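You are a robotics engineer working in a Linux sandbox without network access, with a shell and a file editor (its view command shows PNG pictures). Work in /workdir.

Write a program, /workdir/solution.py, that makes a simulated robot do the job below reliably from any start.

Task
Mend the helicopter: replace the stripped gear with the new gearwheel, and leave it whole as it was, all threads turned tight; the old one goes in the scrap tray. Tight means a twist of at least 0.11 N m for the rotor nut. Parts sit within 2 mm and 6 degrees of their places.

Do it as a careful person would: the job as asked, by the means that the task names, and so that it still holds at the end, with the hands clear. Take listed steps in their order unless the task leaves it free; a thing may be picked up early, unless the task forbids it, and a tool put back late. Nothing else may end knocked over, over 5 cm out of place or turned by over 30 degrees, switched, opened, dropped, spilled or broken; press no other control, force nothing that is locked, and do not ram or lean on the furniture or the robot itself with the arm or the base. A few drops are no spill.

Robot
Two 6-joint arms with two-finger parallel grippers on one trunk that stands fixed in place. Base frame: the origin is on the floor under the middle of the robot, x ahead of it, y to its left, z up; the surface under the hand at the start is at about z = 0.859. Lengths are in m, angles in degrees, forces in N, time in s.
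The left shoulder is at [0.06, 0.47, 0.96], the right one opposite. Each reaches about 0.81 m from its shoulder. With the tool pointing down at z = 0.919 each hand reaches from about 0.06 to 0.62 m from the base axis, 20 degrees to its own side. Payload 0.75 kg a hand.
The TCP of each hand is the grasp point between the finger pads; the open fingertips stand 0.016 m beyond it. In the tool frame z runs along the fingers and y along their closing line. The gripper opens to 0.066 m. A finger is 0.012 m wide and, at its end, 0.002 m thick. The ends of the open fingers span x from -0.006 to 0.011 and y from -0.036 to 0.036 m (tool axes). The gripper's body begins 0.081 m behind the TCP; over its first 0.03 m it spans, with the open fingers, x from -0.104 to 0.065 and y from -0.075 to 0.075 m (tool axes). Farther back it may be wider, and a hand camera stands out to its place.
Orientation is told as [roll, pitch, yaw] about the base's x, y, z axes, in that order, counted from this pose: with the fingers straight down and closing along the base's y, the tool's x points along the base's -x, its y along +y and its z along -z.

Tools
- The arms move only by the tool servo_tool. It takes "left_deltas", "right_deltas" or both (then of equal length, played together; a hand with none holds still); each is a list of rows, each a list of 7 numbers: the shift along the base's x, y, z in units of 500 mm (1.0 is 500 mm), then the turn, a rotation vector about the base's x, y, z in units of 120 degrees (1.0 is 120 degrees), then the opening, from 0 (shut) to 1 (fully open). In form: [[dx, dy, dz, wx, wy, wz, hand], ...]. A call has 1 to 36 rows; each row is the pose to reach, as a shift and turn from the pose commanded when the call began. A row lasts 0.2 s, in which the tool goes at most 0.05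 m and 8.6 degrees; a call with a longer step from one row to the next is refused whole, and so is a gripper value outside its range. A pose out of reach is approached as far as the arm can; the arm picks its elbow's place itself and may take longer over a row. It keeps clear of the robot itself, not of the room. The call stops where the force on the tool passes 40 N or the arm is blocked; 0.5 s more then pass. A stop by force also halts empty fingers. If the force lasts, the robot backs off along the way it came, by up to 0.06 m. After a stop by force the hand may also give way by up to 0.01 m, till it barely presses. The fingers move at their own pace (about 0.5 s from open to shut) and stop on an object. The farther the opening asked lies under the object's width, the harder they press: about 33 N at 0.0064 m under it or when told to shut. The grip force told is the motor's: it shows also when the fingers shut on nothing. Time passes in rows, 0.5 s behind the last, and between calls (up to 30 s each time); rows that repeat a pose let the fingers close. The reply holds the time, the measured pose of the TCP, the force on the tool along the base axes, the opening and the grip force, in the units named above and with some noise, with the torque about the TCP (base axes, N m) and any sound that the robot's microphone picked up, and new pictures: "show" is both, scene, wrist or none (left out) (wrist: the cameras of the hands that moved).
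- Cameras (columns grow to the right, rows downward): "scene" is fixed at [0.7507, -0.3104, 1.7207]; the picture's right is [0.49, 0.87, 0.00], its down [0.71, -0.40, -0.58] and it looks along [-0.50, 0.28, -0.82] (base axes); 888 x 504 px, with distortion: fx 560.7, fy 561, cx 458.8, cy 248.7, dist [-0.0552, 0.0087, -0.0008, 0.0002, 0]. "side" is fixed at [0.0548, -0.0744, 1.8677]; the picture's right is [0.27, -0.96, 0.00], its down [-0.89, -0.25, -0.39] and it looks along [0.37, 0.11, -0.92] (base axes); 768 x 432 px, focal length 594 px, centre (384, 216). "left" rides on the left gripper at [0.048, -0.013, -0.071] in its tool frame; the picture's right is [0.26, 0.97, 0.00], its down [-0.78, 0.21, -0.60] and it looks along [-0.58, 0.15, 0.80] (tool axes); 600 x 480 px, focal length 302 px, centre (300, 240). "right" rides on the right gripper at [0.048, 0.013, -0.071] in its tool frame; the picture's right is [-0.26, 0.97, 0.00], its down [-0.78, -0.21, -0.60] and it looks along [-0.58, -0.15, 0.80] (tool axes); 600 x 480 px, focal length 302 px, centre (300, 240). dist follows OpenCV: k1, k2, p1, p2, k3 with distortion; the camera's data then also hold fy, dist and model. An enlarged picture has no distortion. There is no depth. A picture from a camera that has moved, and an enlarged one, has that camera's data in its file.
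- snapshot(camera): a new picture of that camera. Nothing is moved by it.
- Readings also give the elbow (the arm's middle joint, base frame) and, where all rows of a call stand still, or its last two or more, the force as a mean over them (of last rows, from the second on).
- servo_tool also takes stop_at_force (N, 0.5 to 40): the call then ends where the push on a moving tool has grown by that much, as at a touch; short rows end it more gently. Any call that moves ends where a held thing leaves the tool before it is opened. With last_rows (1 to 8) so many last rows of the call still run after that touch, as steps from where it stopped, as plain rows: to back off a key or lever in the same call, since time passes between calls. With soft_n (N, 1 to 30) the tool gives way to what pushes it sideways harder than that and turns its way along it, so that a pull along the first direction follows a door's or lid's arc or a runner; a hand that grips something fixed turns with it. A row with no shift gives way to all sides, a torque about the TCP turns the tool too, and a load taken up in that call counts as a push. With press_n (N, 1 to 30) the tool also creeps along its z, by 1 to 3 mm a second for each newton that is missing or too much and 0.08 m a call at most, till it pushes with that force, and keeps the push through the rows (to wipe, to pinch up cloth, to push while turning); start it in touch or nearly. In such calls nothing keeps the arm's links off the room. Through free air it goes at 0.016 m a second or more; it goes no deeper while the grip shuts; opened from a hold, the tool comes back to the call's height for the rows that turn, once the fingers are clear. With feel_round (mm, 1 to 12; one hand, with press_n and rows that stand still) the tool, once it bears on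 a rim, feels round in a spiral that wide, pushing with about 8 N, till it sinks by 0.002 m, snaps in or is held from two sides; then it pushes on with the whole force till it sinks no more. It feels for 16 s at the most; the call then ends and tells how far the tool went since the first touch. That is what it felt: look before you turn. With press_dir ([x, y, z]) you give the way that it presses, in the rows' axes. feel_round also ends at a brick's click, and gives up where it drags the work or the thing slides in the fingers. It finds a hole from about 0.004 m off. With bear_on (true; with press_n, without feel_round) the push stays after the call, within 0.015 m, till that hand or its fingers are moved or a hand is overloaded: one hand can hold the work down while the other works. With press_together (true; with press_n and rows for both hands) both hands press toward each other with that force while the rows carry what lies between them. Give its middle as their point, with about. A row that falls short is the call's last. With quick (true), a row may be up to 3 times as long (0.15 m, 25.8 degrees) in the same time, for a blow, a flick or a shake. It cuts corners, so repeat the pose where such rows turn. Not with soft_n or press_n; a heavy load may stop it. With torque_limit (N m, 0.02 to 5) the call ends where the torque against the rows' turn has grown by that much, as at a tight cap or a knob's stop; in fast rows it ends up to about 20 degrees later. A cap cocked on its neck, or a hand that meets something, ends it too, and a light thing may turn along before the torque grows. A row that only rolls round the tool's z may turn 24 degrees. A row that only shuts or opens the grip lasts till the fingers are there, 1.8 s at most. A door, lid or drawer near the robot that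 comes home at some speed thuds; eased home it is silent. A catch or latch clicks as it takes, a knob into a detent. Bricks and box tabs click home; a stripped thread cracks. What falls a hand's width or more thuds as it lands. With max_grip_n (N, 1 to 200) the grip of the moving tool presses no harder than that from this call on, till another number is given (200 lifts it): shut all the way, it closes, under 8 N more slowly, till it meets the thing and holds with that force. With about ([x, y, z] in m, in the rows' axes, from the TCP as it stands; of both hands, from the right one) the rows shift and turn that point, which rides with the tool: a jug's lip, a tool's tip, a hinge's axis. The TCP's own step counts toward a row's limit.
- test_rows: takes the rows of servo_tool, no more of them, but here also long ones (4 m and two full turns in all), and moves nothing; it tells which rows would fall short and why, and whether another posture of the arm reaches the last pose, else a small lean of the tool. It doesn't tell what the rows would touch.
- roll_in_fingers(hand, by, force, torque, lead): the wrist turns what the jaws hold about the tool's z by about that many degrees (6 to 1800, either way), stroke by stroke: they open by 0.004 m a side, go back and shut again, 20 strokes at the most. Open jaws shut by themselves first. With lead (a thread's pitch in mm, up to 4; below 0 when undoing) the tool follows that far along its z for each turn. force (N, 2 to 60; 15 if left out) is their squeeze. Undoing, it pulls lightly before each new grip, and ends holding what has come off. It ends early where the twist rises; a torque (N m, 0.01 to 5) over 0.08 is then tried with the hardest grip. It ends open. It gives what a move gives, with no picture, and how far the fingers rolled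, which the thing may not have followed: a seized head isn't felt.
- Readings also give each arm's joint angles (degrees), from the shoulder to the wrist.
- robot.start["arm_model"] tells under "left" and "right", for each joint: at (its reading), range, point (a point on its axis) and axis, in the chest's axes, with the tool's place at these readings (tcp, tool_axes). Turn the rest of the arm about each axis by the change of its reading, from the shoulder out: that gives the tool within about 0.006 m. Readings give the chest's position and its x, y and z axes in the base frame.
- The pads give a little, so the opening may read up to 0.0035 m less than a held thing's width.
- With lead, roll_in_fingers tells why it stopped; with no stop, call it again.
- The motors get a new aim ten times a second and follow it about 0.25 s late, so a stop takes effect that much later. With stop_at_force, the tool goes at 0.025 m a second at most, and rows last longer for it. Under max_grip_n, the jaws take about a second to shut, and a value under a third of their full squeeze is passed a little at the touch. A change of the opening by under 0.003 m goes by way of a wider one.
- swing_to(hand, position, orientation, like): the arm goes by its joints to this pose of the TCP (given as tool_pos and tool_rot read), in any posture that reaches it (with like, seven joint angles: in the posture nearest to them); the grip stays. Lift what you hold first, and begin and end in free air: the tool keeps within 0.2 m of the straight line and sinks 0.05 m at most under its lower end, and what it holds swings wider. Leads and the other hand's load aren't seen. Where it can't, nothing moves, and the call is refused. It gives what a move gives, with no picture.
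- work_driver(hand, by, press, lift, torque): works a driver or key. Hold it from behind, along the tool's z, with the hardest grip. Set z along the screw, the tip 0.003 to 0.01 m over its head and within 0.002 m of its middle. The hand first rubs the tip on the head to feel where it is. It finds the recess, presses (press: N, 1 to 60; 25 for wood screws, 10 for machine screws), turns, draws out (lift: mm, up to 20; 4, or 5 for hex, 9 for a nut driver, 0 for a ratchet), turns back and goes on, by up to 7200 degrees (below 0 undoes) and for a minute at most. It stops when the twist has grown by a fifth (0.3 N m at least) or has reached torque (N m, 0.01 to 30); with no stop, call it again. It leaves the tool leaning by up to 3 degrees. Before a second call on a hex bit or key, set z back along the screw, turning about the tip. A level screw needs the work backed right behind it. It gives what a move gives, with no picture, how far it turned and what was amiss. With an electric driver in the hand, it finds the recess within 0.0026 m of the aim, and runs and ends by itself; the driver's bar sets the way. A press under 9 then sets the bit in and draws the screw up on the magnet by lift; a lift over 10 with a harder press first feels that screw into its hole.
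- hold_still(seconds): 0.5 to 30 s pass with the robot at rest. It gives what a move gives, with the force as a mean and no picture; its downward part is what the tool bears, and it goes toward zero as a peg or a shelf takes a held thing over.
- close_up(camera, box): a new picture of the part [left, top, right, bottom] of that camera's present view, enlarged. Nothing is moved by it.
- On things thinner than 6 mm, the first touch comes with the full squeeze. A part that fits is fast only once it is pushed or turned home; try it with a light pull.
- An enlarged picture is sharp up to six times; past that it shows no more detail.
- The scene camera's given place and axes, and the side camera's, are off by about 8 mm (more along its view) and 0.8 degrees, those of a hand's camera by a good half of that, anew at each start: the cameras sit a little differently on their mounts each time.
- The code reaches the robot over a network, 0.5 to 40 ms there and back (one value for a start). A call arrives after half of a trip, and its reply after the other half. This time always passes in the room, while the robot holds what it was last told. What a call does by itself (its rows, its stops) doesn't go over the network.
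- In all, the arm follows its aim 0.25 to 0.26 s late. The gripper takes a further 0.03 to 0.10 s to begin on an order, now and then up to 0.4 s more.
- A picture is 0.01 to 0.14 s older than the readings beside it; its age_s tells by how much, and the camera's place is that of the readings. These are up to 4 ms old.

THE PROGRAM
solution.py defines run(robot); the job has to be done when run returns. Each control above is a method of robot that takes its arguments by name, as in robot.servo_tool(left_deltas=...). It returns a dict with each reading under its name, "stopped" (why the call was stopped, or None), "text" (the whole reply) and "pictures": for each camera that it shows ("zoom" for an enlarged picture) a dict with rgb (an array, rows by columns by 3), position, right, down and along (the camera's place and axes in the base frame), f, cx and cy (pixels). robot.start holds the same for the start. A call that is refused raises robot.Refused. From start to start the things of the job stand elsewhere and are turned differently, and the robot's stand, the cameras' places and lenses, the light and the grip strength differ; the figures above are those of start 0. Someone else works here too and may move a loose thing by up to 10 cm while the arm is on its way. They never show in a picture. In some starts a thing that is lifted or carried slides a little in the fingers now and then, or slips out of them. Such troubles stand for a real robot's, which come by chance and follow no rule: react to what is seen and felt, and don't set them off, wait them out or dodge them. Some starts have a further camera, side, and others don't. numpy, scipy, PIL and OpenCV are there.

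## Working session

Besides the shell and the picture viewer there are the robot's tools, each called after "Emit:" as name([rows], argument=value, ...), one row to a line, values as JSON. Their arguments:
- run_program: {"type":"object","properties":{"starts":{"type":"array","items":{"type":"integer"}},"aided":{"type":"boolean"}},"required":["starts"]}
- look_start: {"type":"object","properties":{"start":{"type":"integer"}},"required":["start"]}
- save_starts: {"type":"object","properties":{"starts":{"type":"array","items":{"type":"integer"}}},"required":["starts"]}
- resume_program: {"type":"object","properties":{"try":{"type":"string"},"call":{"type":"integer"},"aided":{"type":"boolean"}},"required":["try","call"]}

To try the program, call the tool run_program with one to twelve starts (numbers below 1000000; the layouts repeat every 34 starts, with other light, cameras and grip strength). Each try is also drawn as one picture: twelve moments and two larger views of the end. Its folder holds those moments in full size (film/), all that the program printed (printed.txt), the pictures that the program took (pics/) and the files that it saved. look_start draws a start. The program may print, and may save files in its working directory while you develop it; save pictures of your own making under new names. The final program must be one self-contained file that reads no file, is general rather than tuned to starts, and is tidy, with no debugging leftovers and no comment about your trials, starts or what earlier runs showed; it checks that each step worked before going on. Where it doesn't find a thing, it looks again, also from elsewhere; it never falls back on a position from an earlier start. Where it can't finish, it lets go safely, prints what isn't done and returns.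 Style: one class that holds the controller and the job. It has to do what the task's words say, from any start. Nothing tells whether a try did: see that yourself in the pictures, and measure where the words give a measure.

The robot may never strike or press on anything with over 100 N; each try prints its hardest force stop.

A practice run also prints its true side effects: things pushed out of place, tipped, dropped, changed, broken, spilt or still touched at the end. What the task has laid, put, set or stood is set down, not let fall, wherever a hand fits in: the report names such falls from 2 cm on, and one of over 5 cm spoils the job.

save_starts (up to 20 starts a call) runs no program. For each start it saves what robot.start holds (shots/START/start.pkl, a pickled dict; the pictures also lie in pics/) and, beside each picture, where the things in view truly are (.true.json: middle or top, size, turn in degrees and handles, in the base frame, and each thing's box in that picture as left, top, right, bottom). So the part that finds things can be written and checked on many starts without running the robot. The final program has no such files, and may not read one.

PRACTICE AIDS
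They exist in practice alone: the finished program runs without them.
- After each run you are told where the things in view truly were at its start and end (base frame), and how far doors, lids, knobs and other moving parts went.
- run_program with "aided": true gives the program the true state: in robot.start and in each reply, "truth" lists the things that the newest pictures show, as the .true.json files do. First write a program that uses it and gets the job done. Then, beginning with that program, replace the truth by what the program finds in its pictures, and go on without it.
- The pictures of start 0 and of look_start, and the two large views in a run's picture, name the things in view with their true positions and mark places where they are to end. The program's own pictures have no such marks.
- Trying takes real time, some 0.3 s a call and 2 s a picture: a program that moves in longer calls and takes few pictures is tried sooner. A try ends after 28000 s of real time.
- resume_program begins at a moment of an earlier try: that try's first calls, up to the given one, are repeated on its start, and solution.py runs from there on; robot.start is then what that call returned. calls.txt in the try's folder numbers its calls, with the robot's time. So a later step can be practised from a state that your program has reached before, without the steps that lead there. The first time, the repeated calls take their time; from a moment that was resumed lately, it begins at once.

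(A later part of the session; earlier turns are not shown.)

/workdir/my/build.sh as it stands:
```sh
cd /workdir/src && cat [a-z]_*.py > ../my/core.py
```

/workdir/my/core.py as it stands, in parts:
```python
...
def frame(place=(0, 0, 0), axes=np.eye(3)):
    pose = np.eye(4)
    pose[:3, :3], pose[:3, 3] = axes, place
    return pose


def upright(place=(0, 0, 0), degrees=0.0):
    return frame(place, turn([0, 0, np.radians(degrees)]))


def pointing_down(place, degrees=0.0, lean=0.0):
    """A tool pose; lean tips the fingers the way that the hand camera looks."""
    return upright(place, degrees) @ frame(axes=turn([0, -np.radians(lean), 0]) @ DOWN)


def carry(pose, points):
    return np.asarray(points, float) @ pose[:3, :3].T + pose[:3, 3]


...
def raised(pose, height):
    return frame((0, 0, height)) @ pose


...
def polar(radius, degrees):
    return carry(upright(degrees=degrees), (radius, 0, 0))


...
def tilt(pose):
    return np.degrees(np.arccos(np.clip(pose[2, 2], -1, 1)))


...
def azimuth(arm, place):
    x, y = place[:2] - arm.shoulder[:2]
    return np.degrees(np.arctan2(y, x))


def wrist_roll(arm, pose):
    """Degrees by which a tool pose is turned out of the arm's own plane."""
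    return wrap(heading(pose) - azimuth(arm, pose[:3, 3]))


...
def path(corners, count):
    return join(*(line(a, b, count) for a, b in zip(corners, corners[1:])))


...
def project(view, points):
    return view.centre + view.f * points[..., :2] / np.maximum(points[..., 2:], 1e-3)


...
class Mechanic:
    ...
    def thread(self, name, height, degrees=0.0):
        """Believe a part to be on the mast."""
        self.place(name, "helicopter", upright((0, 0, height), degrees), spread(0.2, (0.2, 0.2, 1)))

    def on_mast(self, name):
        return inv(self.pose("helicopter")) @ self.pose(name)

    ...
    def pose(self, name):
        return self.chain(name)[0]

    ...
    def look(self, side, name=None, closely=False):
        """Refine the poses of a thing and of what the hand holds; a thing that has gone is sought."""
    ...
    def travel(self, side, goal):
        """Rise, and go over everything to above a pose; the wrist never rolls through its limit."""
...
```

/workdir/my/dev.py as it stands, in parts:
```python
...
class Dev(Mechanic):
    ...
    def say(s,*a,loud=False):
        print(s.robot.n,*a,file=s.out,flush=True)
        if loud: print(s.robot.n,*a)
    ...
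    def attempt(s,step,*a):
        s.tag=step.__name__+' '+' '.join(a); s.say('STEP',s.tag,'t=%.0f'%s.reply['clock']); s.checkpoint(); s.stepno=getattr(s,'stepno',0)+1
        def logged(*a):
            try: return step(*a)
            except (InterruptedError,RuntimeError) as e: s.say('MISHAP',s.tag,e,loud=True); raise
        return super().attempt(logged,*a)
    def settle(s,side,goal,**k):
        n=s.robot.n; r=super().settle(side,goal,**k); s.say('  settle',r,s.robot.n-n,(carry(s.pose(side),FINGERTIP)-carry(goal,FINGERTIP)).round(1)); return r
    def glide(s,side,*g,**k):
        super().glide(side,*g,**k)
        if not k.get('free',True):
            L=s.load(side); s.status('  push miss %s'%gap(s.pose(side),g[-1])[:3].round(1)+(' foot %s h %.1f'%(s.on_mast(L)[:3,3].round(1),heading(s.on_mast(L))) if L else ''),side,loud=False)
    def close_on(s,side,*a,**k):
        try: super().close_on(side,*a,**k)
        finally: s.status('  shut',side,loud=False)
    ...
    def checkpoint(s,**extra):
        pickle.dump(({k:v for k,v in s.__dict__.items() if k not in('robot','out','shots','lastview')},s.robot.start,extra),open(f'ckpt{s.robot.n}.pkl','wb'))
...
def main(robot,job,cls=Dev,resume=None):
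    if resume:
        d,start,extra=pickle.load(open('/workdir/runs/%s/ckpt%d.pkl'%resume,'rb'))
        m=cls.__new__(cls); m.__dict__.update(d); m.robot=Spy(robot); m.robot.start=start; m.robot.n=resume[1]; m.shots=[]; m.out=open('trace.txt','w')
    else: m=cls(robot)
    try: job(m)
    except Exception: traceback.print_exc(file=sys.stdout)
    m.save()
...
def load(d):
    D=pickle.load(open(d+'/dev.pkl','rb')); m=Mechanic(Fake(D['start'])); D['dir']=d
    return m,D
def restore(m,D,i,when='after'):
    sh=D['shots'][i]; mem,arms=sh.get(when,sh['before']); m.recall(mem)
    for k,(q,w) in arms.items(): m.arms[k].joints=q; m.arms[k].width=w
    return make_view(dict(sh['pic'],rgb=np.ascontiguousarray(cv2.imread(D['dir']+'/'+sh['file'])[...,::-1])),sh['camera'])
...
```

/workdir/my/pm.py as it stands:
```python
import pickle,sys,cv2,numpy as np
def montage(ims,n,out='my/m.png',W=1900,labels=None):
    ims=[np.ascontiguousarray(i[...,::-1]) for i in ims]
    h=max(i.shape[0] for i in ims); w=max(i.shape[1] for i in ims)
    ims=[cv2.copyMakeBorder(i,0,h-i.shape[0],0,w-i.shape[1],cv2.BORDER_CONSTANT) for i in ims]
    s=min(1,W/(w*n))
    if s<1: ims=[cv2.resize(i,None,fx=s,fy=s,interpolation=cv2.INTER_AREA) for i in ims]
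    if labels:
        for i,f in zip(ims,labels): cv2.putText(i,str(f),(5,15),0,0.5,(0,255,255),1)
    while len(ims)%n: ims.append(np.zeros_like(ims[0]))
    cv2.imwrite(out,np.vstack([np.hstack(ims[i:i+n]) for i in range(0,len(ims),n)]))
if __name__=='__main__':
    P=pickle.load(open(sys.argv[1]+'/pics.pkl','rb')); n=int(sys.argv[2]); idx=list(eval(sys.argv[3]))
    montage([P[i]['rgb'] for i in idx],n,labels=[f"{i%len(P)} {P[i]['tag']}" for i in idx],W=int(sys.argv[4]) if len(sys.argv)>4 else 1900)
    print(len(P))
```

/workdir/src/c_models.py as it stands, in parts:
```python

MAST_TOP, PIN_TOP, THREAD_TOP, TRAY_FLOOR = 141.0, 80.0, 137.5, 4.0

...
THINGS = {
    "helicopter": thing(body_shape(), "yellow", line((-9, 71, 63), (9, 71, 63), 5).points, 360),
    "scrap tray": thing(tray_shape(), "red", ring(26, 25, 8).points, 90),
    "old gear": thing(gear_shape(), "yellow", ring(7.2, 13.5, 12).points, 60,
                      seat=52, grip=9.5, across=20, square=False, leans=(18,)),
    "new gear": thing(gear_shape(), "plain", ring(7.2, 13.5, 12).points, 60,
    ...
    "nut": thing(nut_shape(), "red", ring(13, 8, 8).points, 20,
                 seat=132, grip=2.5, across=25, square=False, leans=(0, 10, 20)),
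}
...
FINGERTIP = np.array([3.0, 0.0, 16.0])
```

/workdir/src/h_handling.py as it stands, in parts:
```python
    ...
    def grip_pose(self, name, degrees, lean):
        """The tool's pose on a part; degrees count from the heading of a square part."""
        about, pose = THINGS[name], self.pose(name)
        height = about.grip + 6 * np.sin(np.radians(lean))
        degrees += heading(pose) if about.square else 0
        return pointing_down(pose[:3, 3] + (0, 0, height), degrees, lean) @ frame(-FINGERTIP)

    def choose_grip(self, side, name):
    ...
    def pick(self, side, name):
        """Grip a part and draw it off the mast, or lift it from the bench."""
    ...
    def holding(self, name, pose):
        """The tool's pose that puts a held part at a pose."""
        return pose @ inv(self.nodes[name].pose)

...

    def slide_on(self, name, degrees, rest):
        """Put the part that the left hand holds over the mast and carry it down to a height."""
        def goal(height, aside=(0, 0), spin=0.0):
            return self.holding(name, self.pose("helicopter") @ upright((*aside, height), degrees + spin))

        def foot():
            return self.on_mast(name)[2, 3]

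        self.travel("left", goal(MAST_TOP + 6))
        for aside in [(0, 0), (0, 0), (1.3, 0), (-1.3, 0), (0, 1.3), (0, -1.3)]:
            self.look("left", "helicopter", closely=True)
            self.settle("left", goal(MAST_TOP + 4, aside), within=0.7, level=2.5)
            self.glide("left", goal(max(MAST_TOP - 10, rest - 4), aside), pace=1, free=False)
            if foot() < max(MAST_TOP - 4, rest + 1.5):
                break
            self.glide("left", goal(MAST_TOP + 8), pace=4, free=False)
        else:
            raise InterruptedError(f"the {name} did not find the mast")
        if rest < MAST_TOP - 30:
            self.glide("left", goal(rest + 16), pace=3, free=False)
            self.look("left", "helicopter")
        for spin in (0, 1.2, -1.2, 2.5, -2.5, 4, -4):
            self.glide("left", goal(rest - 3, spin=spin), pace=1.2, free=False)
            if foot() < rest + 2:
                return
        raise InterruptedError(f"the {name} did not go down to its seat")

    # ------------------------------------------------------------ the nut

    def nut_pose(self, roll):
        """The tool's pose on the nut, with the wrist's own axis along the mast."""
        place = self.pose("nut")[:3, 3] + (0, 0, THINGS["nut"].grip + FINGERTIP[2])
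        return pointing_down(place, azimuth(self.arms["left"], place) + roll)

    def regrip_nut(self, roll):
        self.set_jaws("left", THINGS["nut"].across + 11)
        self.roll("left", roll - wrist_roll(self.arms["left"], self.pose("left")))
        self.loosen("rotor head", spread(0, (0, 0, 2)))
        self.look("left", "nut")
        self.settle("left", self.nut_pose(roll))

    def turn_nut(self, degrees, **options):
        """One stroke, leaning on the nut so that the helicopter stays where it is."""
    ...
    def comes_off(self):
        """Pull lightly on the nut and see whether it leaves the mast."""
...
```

View /workdir/start0/pics/000_scene.png

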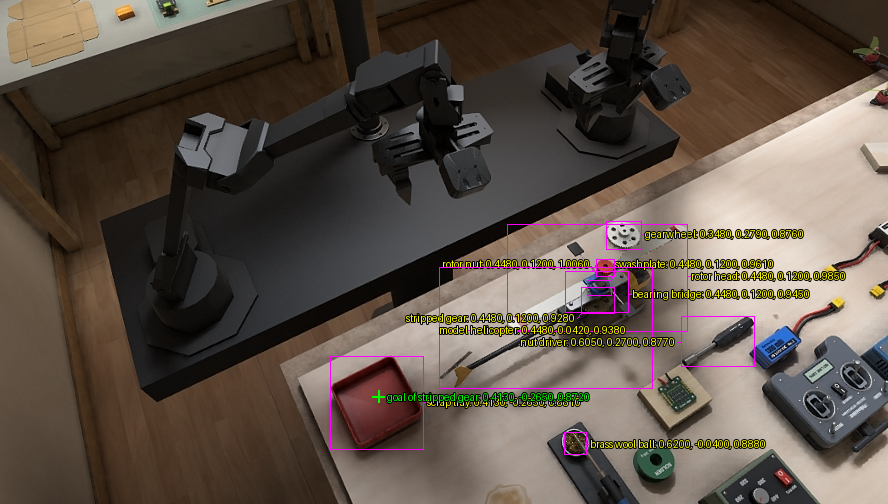

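```bash
cd /workdir && for s in 0 2 31 19 5 32; do echo "== $s"; awk '/STEP mount/{p=1} p' runs/014_start$s/trace.txt | grep -E "STEP|settle|push" | awk '/STEP/{print;n=0;next} /settle/{n++; if(n>=2)print; next} n>=2{print}' | cut -c1-150 | sed 's/tip \[[^]]*\]//; s/push miss//' ; done | head -120; python3 my/dev.py runs/014_start2 2 '[79,88]' raw
```

```text
== 0
== 2
270 STEP mount new gear t=435
291   settle False 6 [ 1.  -3.1 -0.3]
292    [0.5 0.4 9.6] foot [  0.9   0.  140.6] h 60.2  yaw -21.7 tilt 0.8 F [-0.8, -1.6, 0.9] Tz -0.07 w 17.2 g 23.2
293    [-0.6  0.5  0.6] foot [ -0.7   0.6 149.6] h 59.7  yaw -22.1 tilt 1.1 F [-10.3, 11.3, -6.7] Tz 0.04 w 17.2 g 
300   settle False 5 [-0.7  1.   0.8]
301    [ 0.5 -0.3  1.7] foot [  0.5  -0.3 132.7] h 59.6  yaw -22.4 tilt 0.8 F [10.5, -12.3, 5.7] Tz 0.13 w 17.3 g 2
302    [ 1.1 -0.3  1.5] foot [ 1.3 -0.3 69.5] h 60.0  yaw -22.0 tilt 0.4 F [1.2, -1.3, 3.5] Tz -0.07 w 17.2 g 22.6 
304    [ 0.6 -0.8  3.2] foot [ 0.7 -0.9 52.2] h 60.1  yaw -21.6 tilt 0.5 F [5.7, -4.8, 11.1] Tz -0.1 w 17.2 g 22.9 
309 STEP mount bridge t=498
324   settle True 1 [ 0.6  0.1 -0.3]
325    [ 0.7 -0.3  2.3] foot [  0.8  -0.4 133.3] h -0.1  yaw -89.2 tilt 0.6 F [8.9, -10.2, 3.7] Tz 0.05 w 19.7 g 23
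326    [ 0.8 -0.7  0.2] foot [ 0.9 -0.7 86.2] h -0.0  yaw -89.1 tilt 0.6 F [1.9, -2.3, 2.7] Tz -0.04 w 19.7 g 23.1 
328    [ 0.3 -0.6  2.2] foot [ 0.3 -0.7 69.1] h 0.2  yaw -88.6 tilt 0.8 F [1.9, -3.1, 7.2] Tz -0.05 w 19.7 g 23.0 
333 STEP mount swashplate t=538
354   settle False 7 [ 0.   0.5 -1.4]
355    [ 1.  -0.8  1.4] foot [  1.   -0.9 132.4] h 0.4  yaw -89.2 tilt 0.9 F [8.8, -12.5, 4.2] Tz -0.12 w 32.9 g 22
356    [ 1.3 -1.3 24. ] foot [  1.8  -2.2 123.9] h 0.3  yaw -89.2 tilt 3.3 F [4.0, -4.8, 15.9] Tz 0.04 w 33.0 g 22.
359    [ 0.5 -1.2  1.6] foot [ 0.5 -1.2 82.6] h -0.2  yaw -89.8 tilt 3.9 F [-1.1, 1.7, 2.8] Tz 0.06 w 32.2 g 20.6 
364 STEP mount rotor head t=594
383   settle True 5 [-0.1  0.1  1.1]
384    [-0.   0.   2.2] foot [  0.1  -0.  133.2] h 0.0  yaw -89.1 tilt 0.9 F [10.4, -12.5, 5.6] Tz -0.08 w 17.2 g 2
385    [-0.   0.6 15.2] foot [  0.7  -0.2 133.2] h 0.2  yaw -88.9 tilt 2.2 F [5.9, -6.7, 12.4] Tz -0.05 w 17.2 g 23
387    [0.1 0.5 3.8] foot [  0.2   0.4 102.8] h 0.0  yaw -89.0 tilt 0.8 F [5.0, -6.5, 12.1] Tz 0.03 w 17.2 g 23.1 
== 31
280 STEP mount new gear t=469
299   settle True 4 [0.  0.7 1.4]
300    [ 2.7 -0.7 10.5] foot [  3.4  -0.9 141.6] h 120.0  yaw -3.9 tilt 30.7 F [1.7, -1.4, 11.4] Tz -0.05 w 17.8 g 
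301    [ 0.6  0.9 -3.4] foot [  0.7   0.9 145.6] h 119.9  yaw -4.0 tilt 29.5 F [-6.0, 2.7, -4.2] Tz 0.02 w 17.8 g 2
306   settle True 3 [ 0.1 -0.3  1.6]
307    [ 0.2 -0.4 -1.2] foot [  0.2  -0.4 129.8] h 120.0  yaw -4.0 tilt 30.0 F [2.3, -1.9, 3.1] Tz 0.05 w 17.8 g 22
308    [1.1 0.5 0.9] foot [ 1.2  0.5 68.9] h 120.1  yaw -3.9 tilt 30.1 F [-0.1, -0.6, 2.8] Tz 0.0 w 17.8 g 21.8 
310    [ 0.9 -0.4  3.1] foot [ 1.1 -0.5 52.1] h 120.0  yaw -3.6 tilt 30.9 F [1.3, -0.5, 6.3] Tz -0.03 w 17.8 g 22.1 
315 STEP mount bridge t=529
334   settle True 2 [-0.4 -0.6 -2.3]
335    [ 0.4  0.3 -0.4] foot [  0.4   0.3 130.6] h -0.3  yaw -89.7 tilt 0.5 F [13.5, -7.7, 4.1] Tz 0.04 w 19.6 g 23
336    [1.3 0.8 1.3] foot [ 1.4  0.7 87.3] h 0.2  yaw -89.3 tilt 0.2 F [2.2, -0.3, 3.2] Tz -0.11 w 19.6 g 23.0 
338    [ 0.5 -0.2  2.2] foot [ 0.5 -0.3 69.1] h -0.1  yaw -88.8 tilt 0.7 F [5.1, -3.4, 9.9] Tz -0.14 w 19.6 g 22.4 
343 STEP mount swashplate t=575
363   settle False 6 [0.2 1.  1.2]
364    [-0.4 -0.9  0.6] foot [ -0.4  -0.9 131.5] h -0.1  yaw -89.2 tilt 0.6 F [12.9, -7.0, 4.1] Tz -0.11 w 33.0 g 2
365    [-1.2 -0.   9.8] foot [ -0.8  -0.2 109.8] h -0.2  yaw -89.2 tilt 1.7 F [4.1, -2.1, 2.3] Tz -0.07 w 33.0 g 23
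367    [-0.7 -0.6  2.4] foot [-0.6 -0.8 83.4] h -0.4  yaw -89.9 tilt 1.1 F [-4.0, 2.1, 4.2] Tz 0.11 w 33.0 g 22.7 
372 STEP mount rotor head t=623
392   settle True 4 [ 0.4  0.2 -1.9]
393    [ 0.4 -0.5  1.2] foot [  0.6  -0.6 132.2] h -0.3  yaw -89.6 tilt 0.9 F [12.6, -5.8, 5.9] Tz 0.11 w 16.8 g 22
394    [-0.1  0.  14.2] foot [  0.7  -0.6 132.2] h -0.2  yaw -89.4 tilt 2.3 F [5.6, -2.8, 9.6] Tz -0.09 w 16.8 g 23
396    [ 0.3 -0.6 30.4] foot [  1.9  -1.5 129.4] h -0.0  yaw -89.2 tilt 4.0 F [2.7, -1.4, 31.1] Tz 0.11 w 16.8 g 23
397    [ 0.6 -0.7 30.5] foot [  2.2  -1.6 129.5] h 0.8  yaw -88.4 tilt 4.1 F [-0.7, 1.0, 28.7] Tz -0.06 w 16.8 g 23
398    [ 0.8 -0.7 30.5] foot [  2.4  -1.7 129.5] h -1.1  yaw -90.2 tilt 4.2 F [-7.3, 3.0, 24.1] Tz 0.13 w 16.8 g 22
399    [ 0.5 -1.1 30.4] foot [  2.2  -1.9 129.3] h 2.3  yaw -86.9 tilt 4.2 F [-8.8, 5.7, 22.7] Tz -0.11 w 16.8 g 23
400    [ 0.5 -1.  30.3] foot [  2.2  -2.1 129.3] h -2.7  yaw -91.8 tilt 4.4 F [-1.7, -0.1, 26.0] Tz 0.17 w 16.8 g 2
401    [-1.2  0.3  0.7] foot [-1.2  0.4 99.7] h 3.7  yaw -85.5 tilt 0.5 F [-4.4, 2.8, 1.0] Tz -0.15 w 16.8 g 22.6 
== 19
262 STEP mount new gear t=428
282   settle True 2 [ 0.  -0.6 -0.3]
283    [ 0.2 -0.5  1.2] foot [  0.2  -0.5 132.2] h 60.4  yaw -22.2 tilt 0.7 F [3.0, -2.7, 11.9] Tz -0.09 w 17.8 g 2
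284    [-0.8 -0.5 -0.1] foot [-1.  -0.5 67.9] h 60.3  yaw -22.2 tilt 1.0 F [2.0, 0.1, 2.5] Tz 0.07 w 17.8 g 21.3 
286    [0.4 0.4 3.5] foot [ 0.4  0.3 52.5] h 60.0  yaw -22.9 tilt 0.4 F [2.3, -2.9, 12.3] Tz 0.07 w 17.8 g 21.8 
291 STEP mount bridge t=477
309   settle True 2 [-0.2 -0.5  1.6]
310    [ 0.8 -0.2 -1.7] foot [  0.8  -0.2 129.3] h 0.0  yaw -91.3 tilt 0.7 F [0.8, -1.8, 2.9] Tz -0.09 w 19.9 g 25.
311    [ 1.4  0.3 -0.4] foot [ 1.4  0.3 85.6] h 0.4  yaw -91.0 tilt 0.6 F [0.1, -1.3, 2.6] Tz 0.01 w 19.9 g 25.6 
313    [ 0.1 -0.6  2.4] foot [ 0.2 -0.7 69.4] h 0.0  yaw -90.8 tilt 0.7 F [2.4, -3.3, 11.3] Tz -0.02 w 19.9 g 24.8 
318 STEP mount swashplate t=520
339   settle True 6 [ 0.4  0.3 -1.5]
340    [-0.2 -0.3  0.5] foot [ -0.3  -0.3 131.5] h -0.2  yaw -91.2 tilt 11.5 F [1.0, -0.1, 2.3] Tz 0.04 w 33.1 g 23
341    [-0.4 -0.1  1. ] foot [ -0.4  -0.2 101. ] h 0.3  yaw -90.8 tilt 11.4 F [1.8, -0.7, 2.4] Tz 0.09 w 33.1 g 23.
343    [ 0.1 -0.7  2.4] foot [ 0.2 -0.8 83.4] h 0.1  yaw -91.1 tilt 12.0 F [-0.5, -0.6, 7.6] Tz 0.08 w 33.1 g 23.7 
348 STEP mount rotor head t=572
373   settle True 3 [ 0.5 -0.2 -2. ]
374    [ 0.8 -0.1 -0.9] foot [  0.8  -0.  130.1] h -0.1  yaw -91.0 tilt 0.2 F [-1.2, 0.5, 0.6] Tz -0.07 w 16.9 g 22
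375    [ 0.8  0.1 -0.6] foot [  0.9   0.2 117.4] h 0.1  yaw -90.7 tilt 0.4 F [7.9, -6.6, 0.6] Tz -0.06 w 16.9 g 22.
377    [ 0.5 -0.6  2.2] foot [  0.4  -0.6 101.2] h -0.1  yaw -90.7 tilt 0.3 F [2.1, -1.5, 10.7] Tz -0.09 w 16.9 g 2
== 5
271 STEP mount new gear t=436
292   settle False 5 [-1.   1.5  1.5]
293    [0.6 0.  2. ] foot [  0.6   0.  133. ] h 0.0  yaw -35.0 tilt 0.2 F [3.2, -1.6, 10.4] Tz 0.09 w 18.7 g 22.8 
294    [ 1.  -0.9 -0.9] foot [ 1.  -0.9 67.1] h -0.1  yaw -35.1 tilt 0.1 F [0.7, 0.4, 3.5] Tz -0.03 w 18.5 g 22.2 
296    [ 1.3 -0.8  3.3] foot [ 1.4 -0.8 52.3] h 0.1  yaw -34.2 tilt 0.7 F [1.8, -1.1, 11.6] Tz -0.06 w 18.5 g 22.7 
301 STEP mount bridge t=489
320   settle True 3 [0.5 0.2 1.5]
321    [ 0.2 -1.1 -3. ] foot [  0.1  -1.1 128. ] h -0.2  yaw -91.8 tilt 0.8 F [2.3, -1.9, 2.0] Tz 0.0 w 19.4 g 23.2
322    [ 1.2 -0.9 -1.3] foot [ 1.1 -0.8 84.7] h 0.1  yaw -91.5 tilt 0.9 F [1.8, -0.6, 2.7] Tz -0.06 w 19.4 g 22.9 
324    [ 1.  -0.8  1.3] foot [ 1.  -0.8 68.3] h 0.1  yaw -90.4 tilt 0.4 F [3.6, -2.6, 9.5] Tz -0.08 w 19.4 g 22.3 
329 STEP mount swashplate t=534
349   settle False 6 [-0.7  1.4  1.5]
350    [0.3 0.4 0.6] foot [  0.3   0.4 131.6] h 0.3  yaw -90.8 tilt 0.4 F [-2.7, 2.6, 5.9] Tz 0.06 w 33.0 g 22.5 
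351    [ 0.9 -0.1 -0.5] foot [ 0.9  0.  99.5] h -0.2  yaw -91.3 tilt 0.7 F [1.9, 0.2, 2.9] Tz 0.02 w 33.0 g 22.7 
353    [ 0.7 -0.3  2. ] foot [ 0.8 -0.3 83. ] h 0.2  yaw -90.1 tilt 0.7 F [2.9, -1.2, 10.3] Tz -0.13 w 33.0 g 22.5 
358 STEP mount rotor head t=581
378   settle True 1 [ 0.1  0.6 -0.4]
379    [-0.2  0.8  2.4] foot [ -0.1   0.9 133.4] h 0.1  yaw -90.4 tilt 0.8 F [8.7, -4.3, 2.2] Tz -0.08 w 16.9 g 22.
380    [0.2 0.8 0.3] foot [  0.2   0.9 118.3] h -0.1  yaw -90.7 tilt 0.6 F [-0.6, -0.5, 2.1] Tz 0.05 w 16.9 g 23.2 
382    [0.8 0.  3.8] foot [  1.    0.1 102.8] h -0.0  yaw -90.3 tilt 0.7 F [2.3, -1.2, 10.3] Tz -0.1 w 16.9 g 22.6 
== 32
101
```

View /workdir/my/m.png

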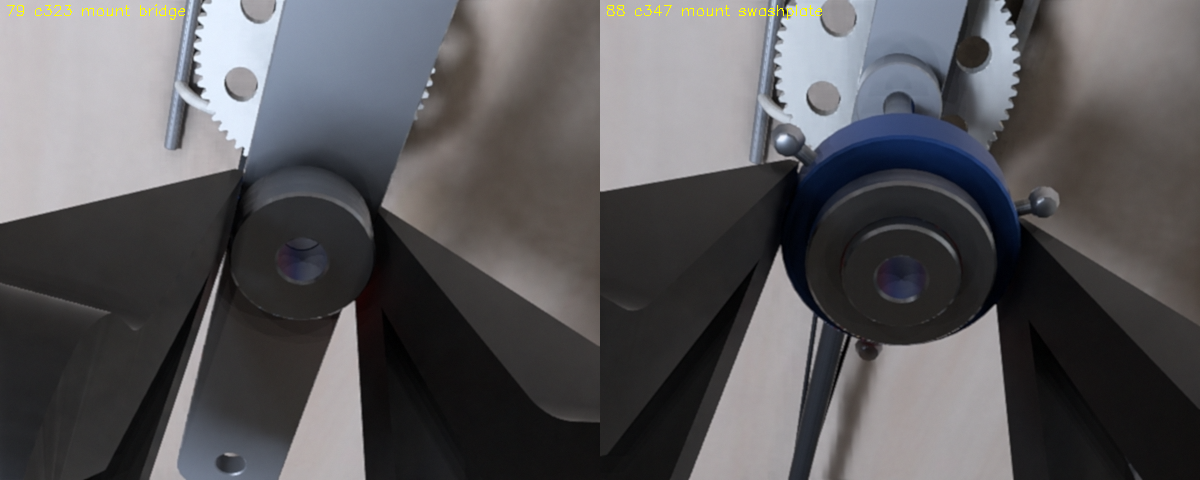

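```bash
cd /workdir && python3 - <<'E'
import sys; sys.path.insert(0,'my')
from dev import *
from pm import montage
ims=[];labs=[]
for run,idx in (('014_start2',range(40,101)),('014_start31',range(40,105))):
    m,D=load('runs/'+run)
    for i in idx:
        if i>=len(D['shots']): break
        v=restore(m,D,i)
        if 'scene' in v.camera: continue
        cam=m.pose(v.camera); H=m.pose('helicopter')
        p=carry(inv(cam)@H,[0,0,135]); 
        if p[2]<=0: continue
        px=project(v,p); sc=v.f/p[2]
        if sc<1.3 or (px<30).any() or (px>v.size-30).any(): continue
        ang=np.degrees(np.arccos(abs((cam[:3,3]-carry(H,[0,0,135]))[2])/norm(cam[:3,3]-carry(H,[0,0,135]))))
        r=int(14*sc); x,y=px.astype(int)
        crop=v.rgb[max(0,y-r):y+r,max(0,x-r):x+r]
        ims.append(cv2.resize(crop,(200,200),interpolation=cv2.INTER_CUBIC)); labs.append(f'{i} {sc:.1f} {ang:.0f}')
montage(ims[:48],8,out='my/m.png',labels=labs[:48]); print(len(ims))
E
```

```text
61
```

View /workdir/my/m.png

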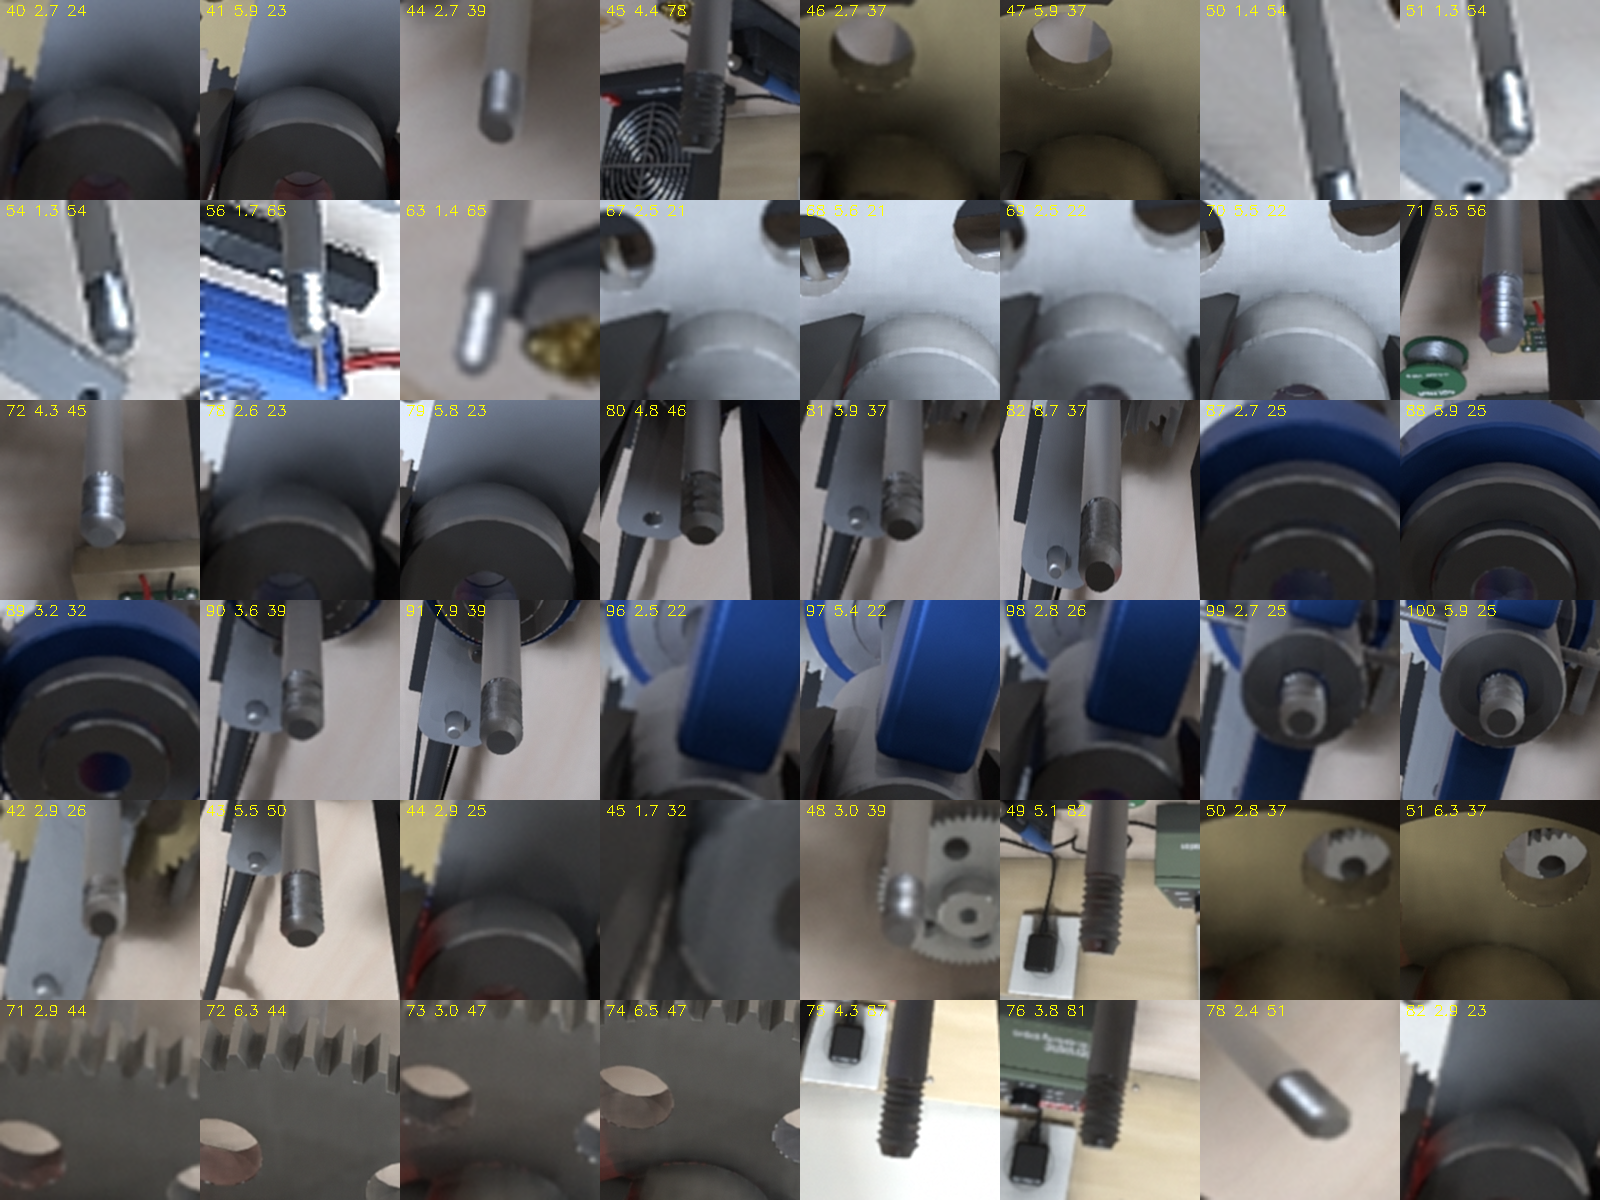

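```bash
cd /workdir && python3 - <<'E'
import re
p='src/h_handling.py'; s=open(p).read()
a=s.index('    def slide_on'); b=s.index('    # ------------------------------------------------------------ the nut')
s=s[:a]+'''    def slide_on(self, name, degrees, rest):
        """Put the part that the left hand holds over the mast and carry it down to a height."""
        def goal(height, aside=(0, 0), spin=0.0):
            return self.holding(name, self.pose("helicopter") @ upright((*aside, height), degrees + spin))

        def sinks_to(height, **shift):
            self.glide("left", goal(height - 4, **shift), pace=1.2, free=False)
            return self.on_mast(name)[2, 3] < height + 1.5

        asides = [(0, 0)] * 2 + [polar(radius, angle)[:2] for radius in (0.9, 1.6) for angle in (0, 180, 90, 270)]
        self.travel("left", goal(MAST_TOP + 6))
        for aside in asides:
            self.look("left", "helicopter", closely=True)
            self.settle("left", goal(MAST_TOP + 5, aside), within=0.8, level=3)
            if sinks_to(max(MAST_TOP - 5, rest), aside=aside):
                break
            self.glide("left", goal(MAST_TOP + 9), pace=4, free=False)
        else:
            raise InterruptedError(f"the {name} did not find the mast")
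        if rest > THREAD_FOOT:
            return
        for aside in asides * 2:
            if sinks_to(THREAD_FOOT - 5, aside=aside):
                break
            self.glide("left", goal(THREAD_FOOT + 5), pace=2, free=False)
        else:
            raise InterruptedError(f"the {name} catches on the thread")
        self.glide("left", goal(rest + 16), pace=3, free=False)
        self.look("left", "helicopter")
        for spin in (0, 1.2, -1.2, 2.5, -2.5, 4, -4):
            self.glide("left", goal(rest + 13, spin=spin), pace=2, free=False)
            if sinks_to(rest + 0.5, spin=spin):
                return
        raise InterruptedError(f"the {name} did not go down to its seat")

'''+s[b:]
s=s.replace('''        return pointing_down(pose[:3, 3] + (0, 0, height), degrees, lean) @ frame(-FINGERTIP)
''','''        tip = FINGERTIP * (name != "nut", 1, 1)  # the nut is held on the wrist's own axis
        return pointing_down(pose[:3, 3] + (0, 0, height), degrees, lean) @ frame(-tip)
''')
s=s.replace('''        place = self.pose("nut")[:3, 3] + (0, 0, THINGS["nut"].grip + FINGERTIP[2])
        return pointing_down(place, azimuth(self.arms["left"], place) + roll)
''','''        return self.grip_pose("nut", azimuth(self.arms["left"], self.pose("nut")[:3, 3]) + roll, 0)
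''')
open(p,'w').write(s)
p='src/c_models.py'; s=open(p).read()
s=s.replace("MAST_TOP, PIN_TOP, THREAD_TOP, TRAY_FLOOR = 141.0, 80.0, 137.5, 4.0","MAST_TOP, PIN_TOP, THREAD_TOP, THREAD_FOOT, TRAY_FLOOR = 141.0, 80.0, 137.5, 132.0, 4.0")
s=s.replace("seat=132, grip=2.5, across=25, square=False, leans=(0, 10, 20))","seat=132, grip=4.5, across=25, square=False, leans=(0,))")
open(p,'w').write(s)
E
bash my/build.sh; grep -n STEP runs/014_start19/trace.txt; sed -n '/STEP undo/,/STEP lay_aside nut/p' runs/014_start19/trace.txt | cut -c1-170 | tail -32
cat > solution.py <<'E'
import sys; sys.path.insert(0,'/workdir/my')
from dev import *
def job(m):
    m.attempt(m.mount,'rotor head')
    m.pick('left','nut')
    arm=m.arms['left']
    P=raised(m.pose('helicopter'),THREAD_TOP)
    deg=-wrist_roll(arm,m.holding('nut',P))
    m.slide_on('nut',deg,THREAD_TOP)
    m.look('left','helicopter',closely=True)
    m.say('foot',m.on_mast('nut')[:3,3],tilt(m.on_mast('nut')))
    m.checkpoint()
    m.thread('nut',THREAD_TOP)
    m.turn_nut(150-wrist_roll(arm,m.pose('left')))
    m.look('left','nut')
    m.turn_nut(-300)
    m.look('left','nut')
    m.checkpoint()
    m.say('off',m.comes_off())
    if m.load('left'): return
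    for k in range(5):
        m.regrip_nut(150)
        m.close_on('left','nut')
        m.turn_nut(-300)
    m.regrip_nut(150)
    m.checkpoint()
def run(robot): main(robot,job,resume=('014_start19',348))
E
```

```text
1:0 STEP get_ready  t=0
8:28 STEP undo_nut  t=48
61:133 STEP lay_aside nut t=197
66:142 STEP lay_aside rotor head t=213
82:162 STEP lay_aside swashplate t=248
98:182 STEP lay_aside bridge t=285
114:201 STEP lay_aside old gear t=318
130:226 STEP call_right_hand  t=358
136:239 STEP scrap_old_gear  t=382
152:262 STEP mount new gear t=428
171:291 STEP mount bridge t=477
190:318 STEP mount swashplate t=520
209:348 STEP mount rotor head t=572
74   see#17 nut in helicopter True [0.55] [ -0.    0.1 133.7] h 0.0 t 0.1 [0.396, 0.173, 1.009] 85.0 0
76   settle True 2 [ 0.9 -0.1 -1.3]
77   shut tip [  4.13  -0.44 134.81] yaw 167.5 tilt 0.2 F [0.7, -1.8, 6.1] Tz 0.05 w 24.6 g 25.2 
81   roll 300 tip [  0.64  -3.9  133.39] yaw 106.7 tilt 0.3 F [0.3, -0.2, 6.8] Tz -0.11 w 23.2 g 21.5 
86   roll -300 tip [  1.61  -0.97 133.71] yaw 167.4 tilt 0.4 F [0.3, -0.8, -0.5] Tz 0.08 w 36.3 g 0.0 
87   see#18 helicopter in None True [0.52] [388.8 165.5 868.4] h 0.1 t 0.0 [0.396, 0.095, 0.938] -89.0 0
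87   see#18 nut in helicopter True [0.58] [ -0.1   0.  134.5] h -0.0 t 0.1 [0.395, 0.173, 1.01] 37.0 0
89   settle True 2 [ 0.6  0.5 -1.3]
90   shut tip [  3.16   0.34 134.79] yaw 167.0 tilt 0.4 F [-2.5, 1.6, 2.2] Tz 0.03 w 24.7 g 24.8 
94   roll 300 tip [  1.11  -1.66 134.87] yaw 106.5 tilt 0.4 F [-0.3, 0.5, 7.0] Tz -0.08 w 24.5 g 24.4 
99   roll -300 tip [  2.63   1.21 135.88] yaw 167.6 tilt 0.6 F [-4.7, 3.7, -2.7] Tz 0.05 w 35.6 g 0.0 
100   see#19 helicopter in None True [0.52] [388.8 166.3 868.4] h 0.0 t 0.0 [0.396, 0.096, 0.938] -89.0 0
100   see#19 nut in helicopter True [0.57] [ -0.    0.  135.2] h 0.0 t 0.1 [0.395, 0.173, 1.011] -22.0 0
102   settle True 2 [ 0.7  0.5 -0.3]
103   shut tip [  3.2   -0.06 137.45] yaw 167.4 tilt 0.4 F [6.8, -7.8, 3.4] Tz -0.07 w 24.5 g 24.4 
107   roll 300 tip [  1.11  -2.25 136.54] yaw 106.7 tilt 0.3 F [3.0, -1.7, 12.2] Tz -0.07 w 22.9 g 21.3 
112   roll -300 tip [  3.28  -0.2  137.15] yaw 167.8 tilt 0.3 F [1.1, -1.6, 0.3] Tz 0.05 w 35.9 g 0.0 
113   see#20 helicopter in None True [0.52] [388.7 166.3 868.4] h -0.0 t 0.0 [0.396, 0.096, 0.938] -89.0 0
113   see#20 nut in helicopter True [0.51] [ -0.    0.1 135.9] h 0.0 t 0.1 [0.395, 0.174, 1.011] -96.0 0
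113   settle True 0 [ 0.5  0.4 -1.2]
114   shut tip [  2.84  -0.16 137.2 ] yaw 167.2 tilt 0.1 F [-0.7, 1.4, -0.7] Tz 0.04 w 25.0 g 24.5 
118   roll 300 tip [  1.18  -2.36 137.49] yaw 106.6 tilt 0.2 F [0.7, -0.4, 11.3] Tz -0.08 w 24.8 g 24.3 
123   roll -300 tip [  3.16  -0.54 138.31] yaw 167.9 tilt 0.2 F [1.5, -2.8, 1.1] Tz 0.1 w 35.6 g 0.1 
124   see#21 helicopter in None True [0.51] [388.4 166.4 868.4] h -0.0 t 0.0 [0.396, 0.096, 0.938] -89.0 0
124   see#21 nut in helicopter True [0.5] [ -0.    0.1 136.7] h -0.0 t 0.1 [0.395, 0.174, 1.012] -155.0 0
124   settle True 0 [ 0.5 -0.2 -1.2]
125   shut tip [  3.07  -0.02 137.9 ] yaw 167.2 tilt 0.2 F [2.7, -2.0, 2.8] Tz 0.09 w 24.7 g 25.2 
129   roll 300 tip [  0.53  -2.41 136.71] yaw 106.5 tilt 0.3 F [2.8, -2.8, 10.4] Tz -0.09 w 23.0 g 25.1 
131   push miss [-0.6  0.7 -0.7] foot [ -1.3   0.6 143.8] h -0.1 tip [ -0.68  -1.61 143.11] yaw 106.8 tilt 0.7 F [-2.6, 3.0, -3.5] Tz 0.08 w 23.0 g 25.2 
132   see#22 nut in left True [0.6] [ 0.   0.2 14.9] h 106.9 t 177.7 [0.393, 0.175, 1.019] 129.0 0
132   see#22 helicopter in None True [0.48] [387.1 167.1 868.7] h 0.0 t 0.0 [0.395, 0.097, 0.938] -90.0 0
133 STEP lay_aside nut t=197
```

Emit:
resume_program(try="014_start19", call=348, aided=true)

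```text
start 19: the program ran to its end; ended at 976 s after 112 calls; force stops 1, the hardest at 42 N; side effects: heli rotor is still touched; picture: runs/015_start19/film.png
truly, at the start (base frame, m): gearwheel middle [0.285, 0.194, 0.876], turned 55.0 degrees; bearing bridge middle [0.398, 0.17, 0.945], turned -90.0 degrees; swashplate middle [0.398, 0.17, 0.961], turned -90.0 degrees; rotor head middle [0.398, 0.17, 0.985], turned -90.0 degrees; rotor nut middle [0.398, 0.17, 1.006], turned -90.0 degrees; stripped gear middle [0.398, 0.17, 0.928], turned -90.0 degrees; scrap tray top [0.363, -0.215, 0.872], turned -90.0 degrees; model helicopter middle [0.398, 0.092, 0.938], turned -90.0 degrees; scrap tray middle [0.363, -0.215, 0.881], turned -90.0 degrees; nut driver middle [0.555, 0.32, 0.877], turned 180.0 degrees; speed controller board middle [0.59, 0.19, 0.882], turned -90.0 degrees; flight battery middle [0.615, 0.391, 0.883], turned 91.0 degrees
truly, at the end (base frame, m): gearwheel middle [0.482, 0.232, 0.876], turned 8.0 degrees; bearing bridge middle [0.506, 0.299, 0.875], turned -90.0 degrees; swashplate middle [0.327, 0.333, 0.877], turned 0.0 degrees; rotor head middle [0.325, 0.128, 1.055], turned 8.0 degrees; rotor nut middle [0.481, 0.406, 0.874], turned 36.0 degrees; stripped gear middle [0.364, -0.213, 0.88], turned -89.0 degrees; scrap tray top [0.363, -0.215, 0.872], turned -90.0 degrees; model helicopter middle [0.386, 0.099, 0.938], turned -91.0 degrees; brass wool ball middle [0.57, 0.01, 0.888], turned -90.0 degrees; speed controller board middle [0.59, 0.19, 0.882], turned -90.0 degrees; nut driver middle [0.555, 0.32, 0.877], turned 180.0 degrees; solder reel middle [0.65, 0.095, 0.88], turned -90.0 degrees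; soldering iron stand middle [0.635, 0.01, 0.889], turned -90.0 degrees; scrap tray middle [0.363, -0.215, 0.881], turned -90.0 degrees; soldering iron middle [0.649, 0.01, 0.907], turned -90.0 degrees; flight battery middle [0.615, 0.391, 0.883], turned 91.0 degrees
truly, parts that move: pitch stick turns from 0 (shut) to 27 (open) degrees: -0 at the start, -0 to -0 on the way, -0 at the end; roll gimbal turns from 0 (shut) to 25 (open) degrees: 0 at the start, 0 to 0 on the way, 0 at the end; throttle stick turns from -27 (shut) to 27 (open) degrees: -27 at the start, -27 to -27 on the way, -27 at the end; yaw gimbal turns from 0 (shut) to 25 (open) degrees: 0 at the start, 0 to 0 on the way, 0 at the end; charge button slides from 0 (shut) to 2 (open) mm: -0 at the start, -0 to -0 on the way, -0 at the end; temperature dial turns from 0 (shut) to 240 (open) degrees: 0 at the start, 0 to 0 on the way, 0 at the end; transmitter power switch turns from -12 (shut) to 12 (open) degrees: -12 at the start, -12 to -12 on the way, -12 at the end; soldering station switch turns from -12 (shut) to 12 (open) degrees: -12 at the start, -12 to -12 on the way, -12 at the end
369 MISHAP mount rotor head the fingers missed the rotor head
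Trying again: the fingers missed the rotor head.
388 MISHAP mount rotor head the fingers missed the rotor head
Trying again: the fingers missed the rotor head.
405 MISHAP mount rotor head the fingers missed the rotor head
Trying again: the fingers missed the rotor head.
418 MISHAP mount rotor head the fingers missed the rotor head
Trying again: the fingers missed the rotor head.
431 MISHAP mount rotor head the fingers missed the rotor head
Trying again: the fingers missed the rotor head.
460 MISHAP mount rotor head the helicopter was not where it had been
Trying again: the helicopter was not where it had been.
Traceback (most recent call last):
  File "/workdir/my/dev.py", line 98, in main
    try: job(m)
         ~~~^^^
  File "solution.py", line 4, in job
    m.attempt(m.mount,'rotor head')
    ~~~~~~~~~^^^^^^^^^^^^^^^^^^^^^^
  File "/workdir/my/dev.py", line 64, in attempt
    return super().attempt(logged,*a)
           ~~~~~~~~~~~~~~~^^^^^^^^^^^
  File "/workdir/my/core.py", line 1313, in attempt
    raise RuntimeError("it went wrong again and again")
RuntimeError: it went wrong again and again
```

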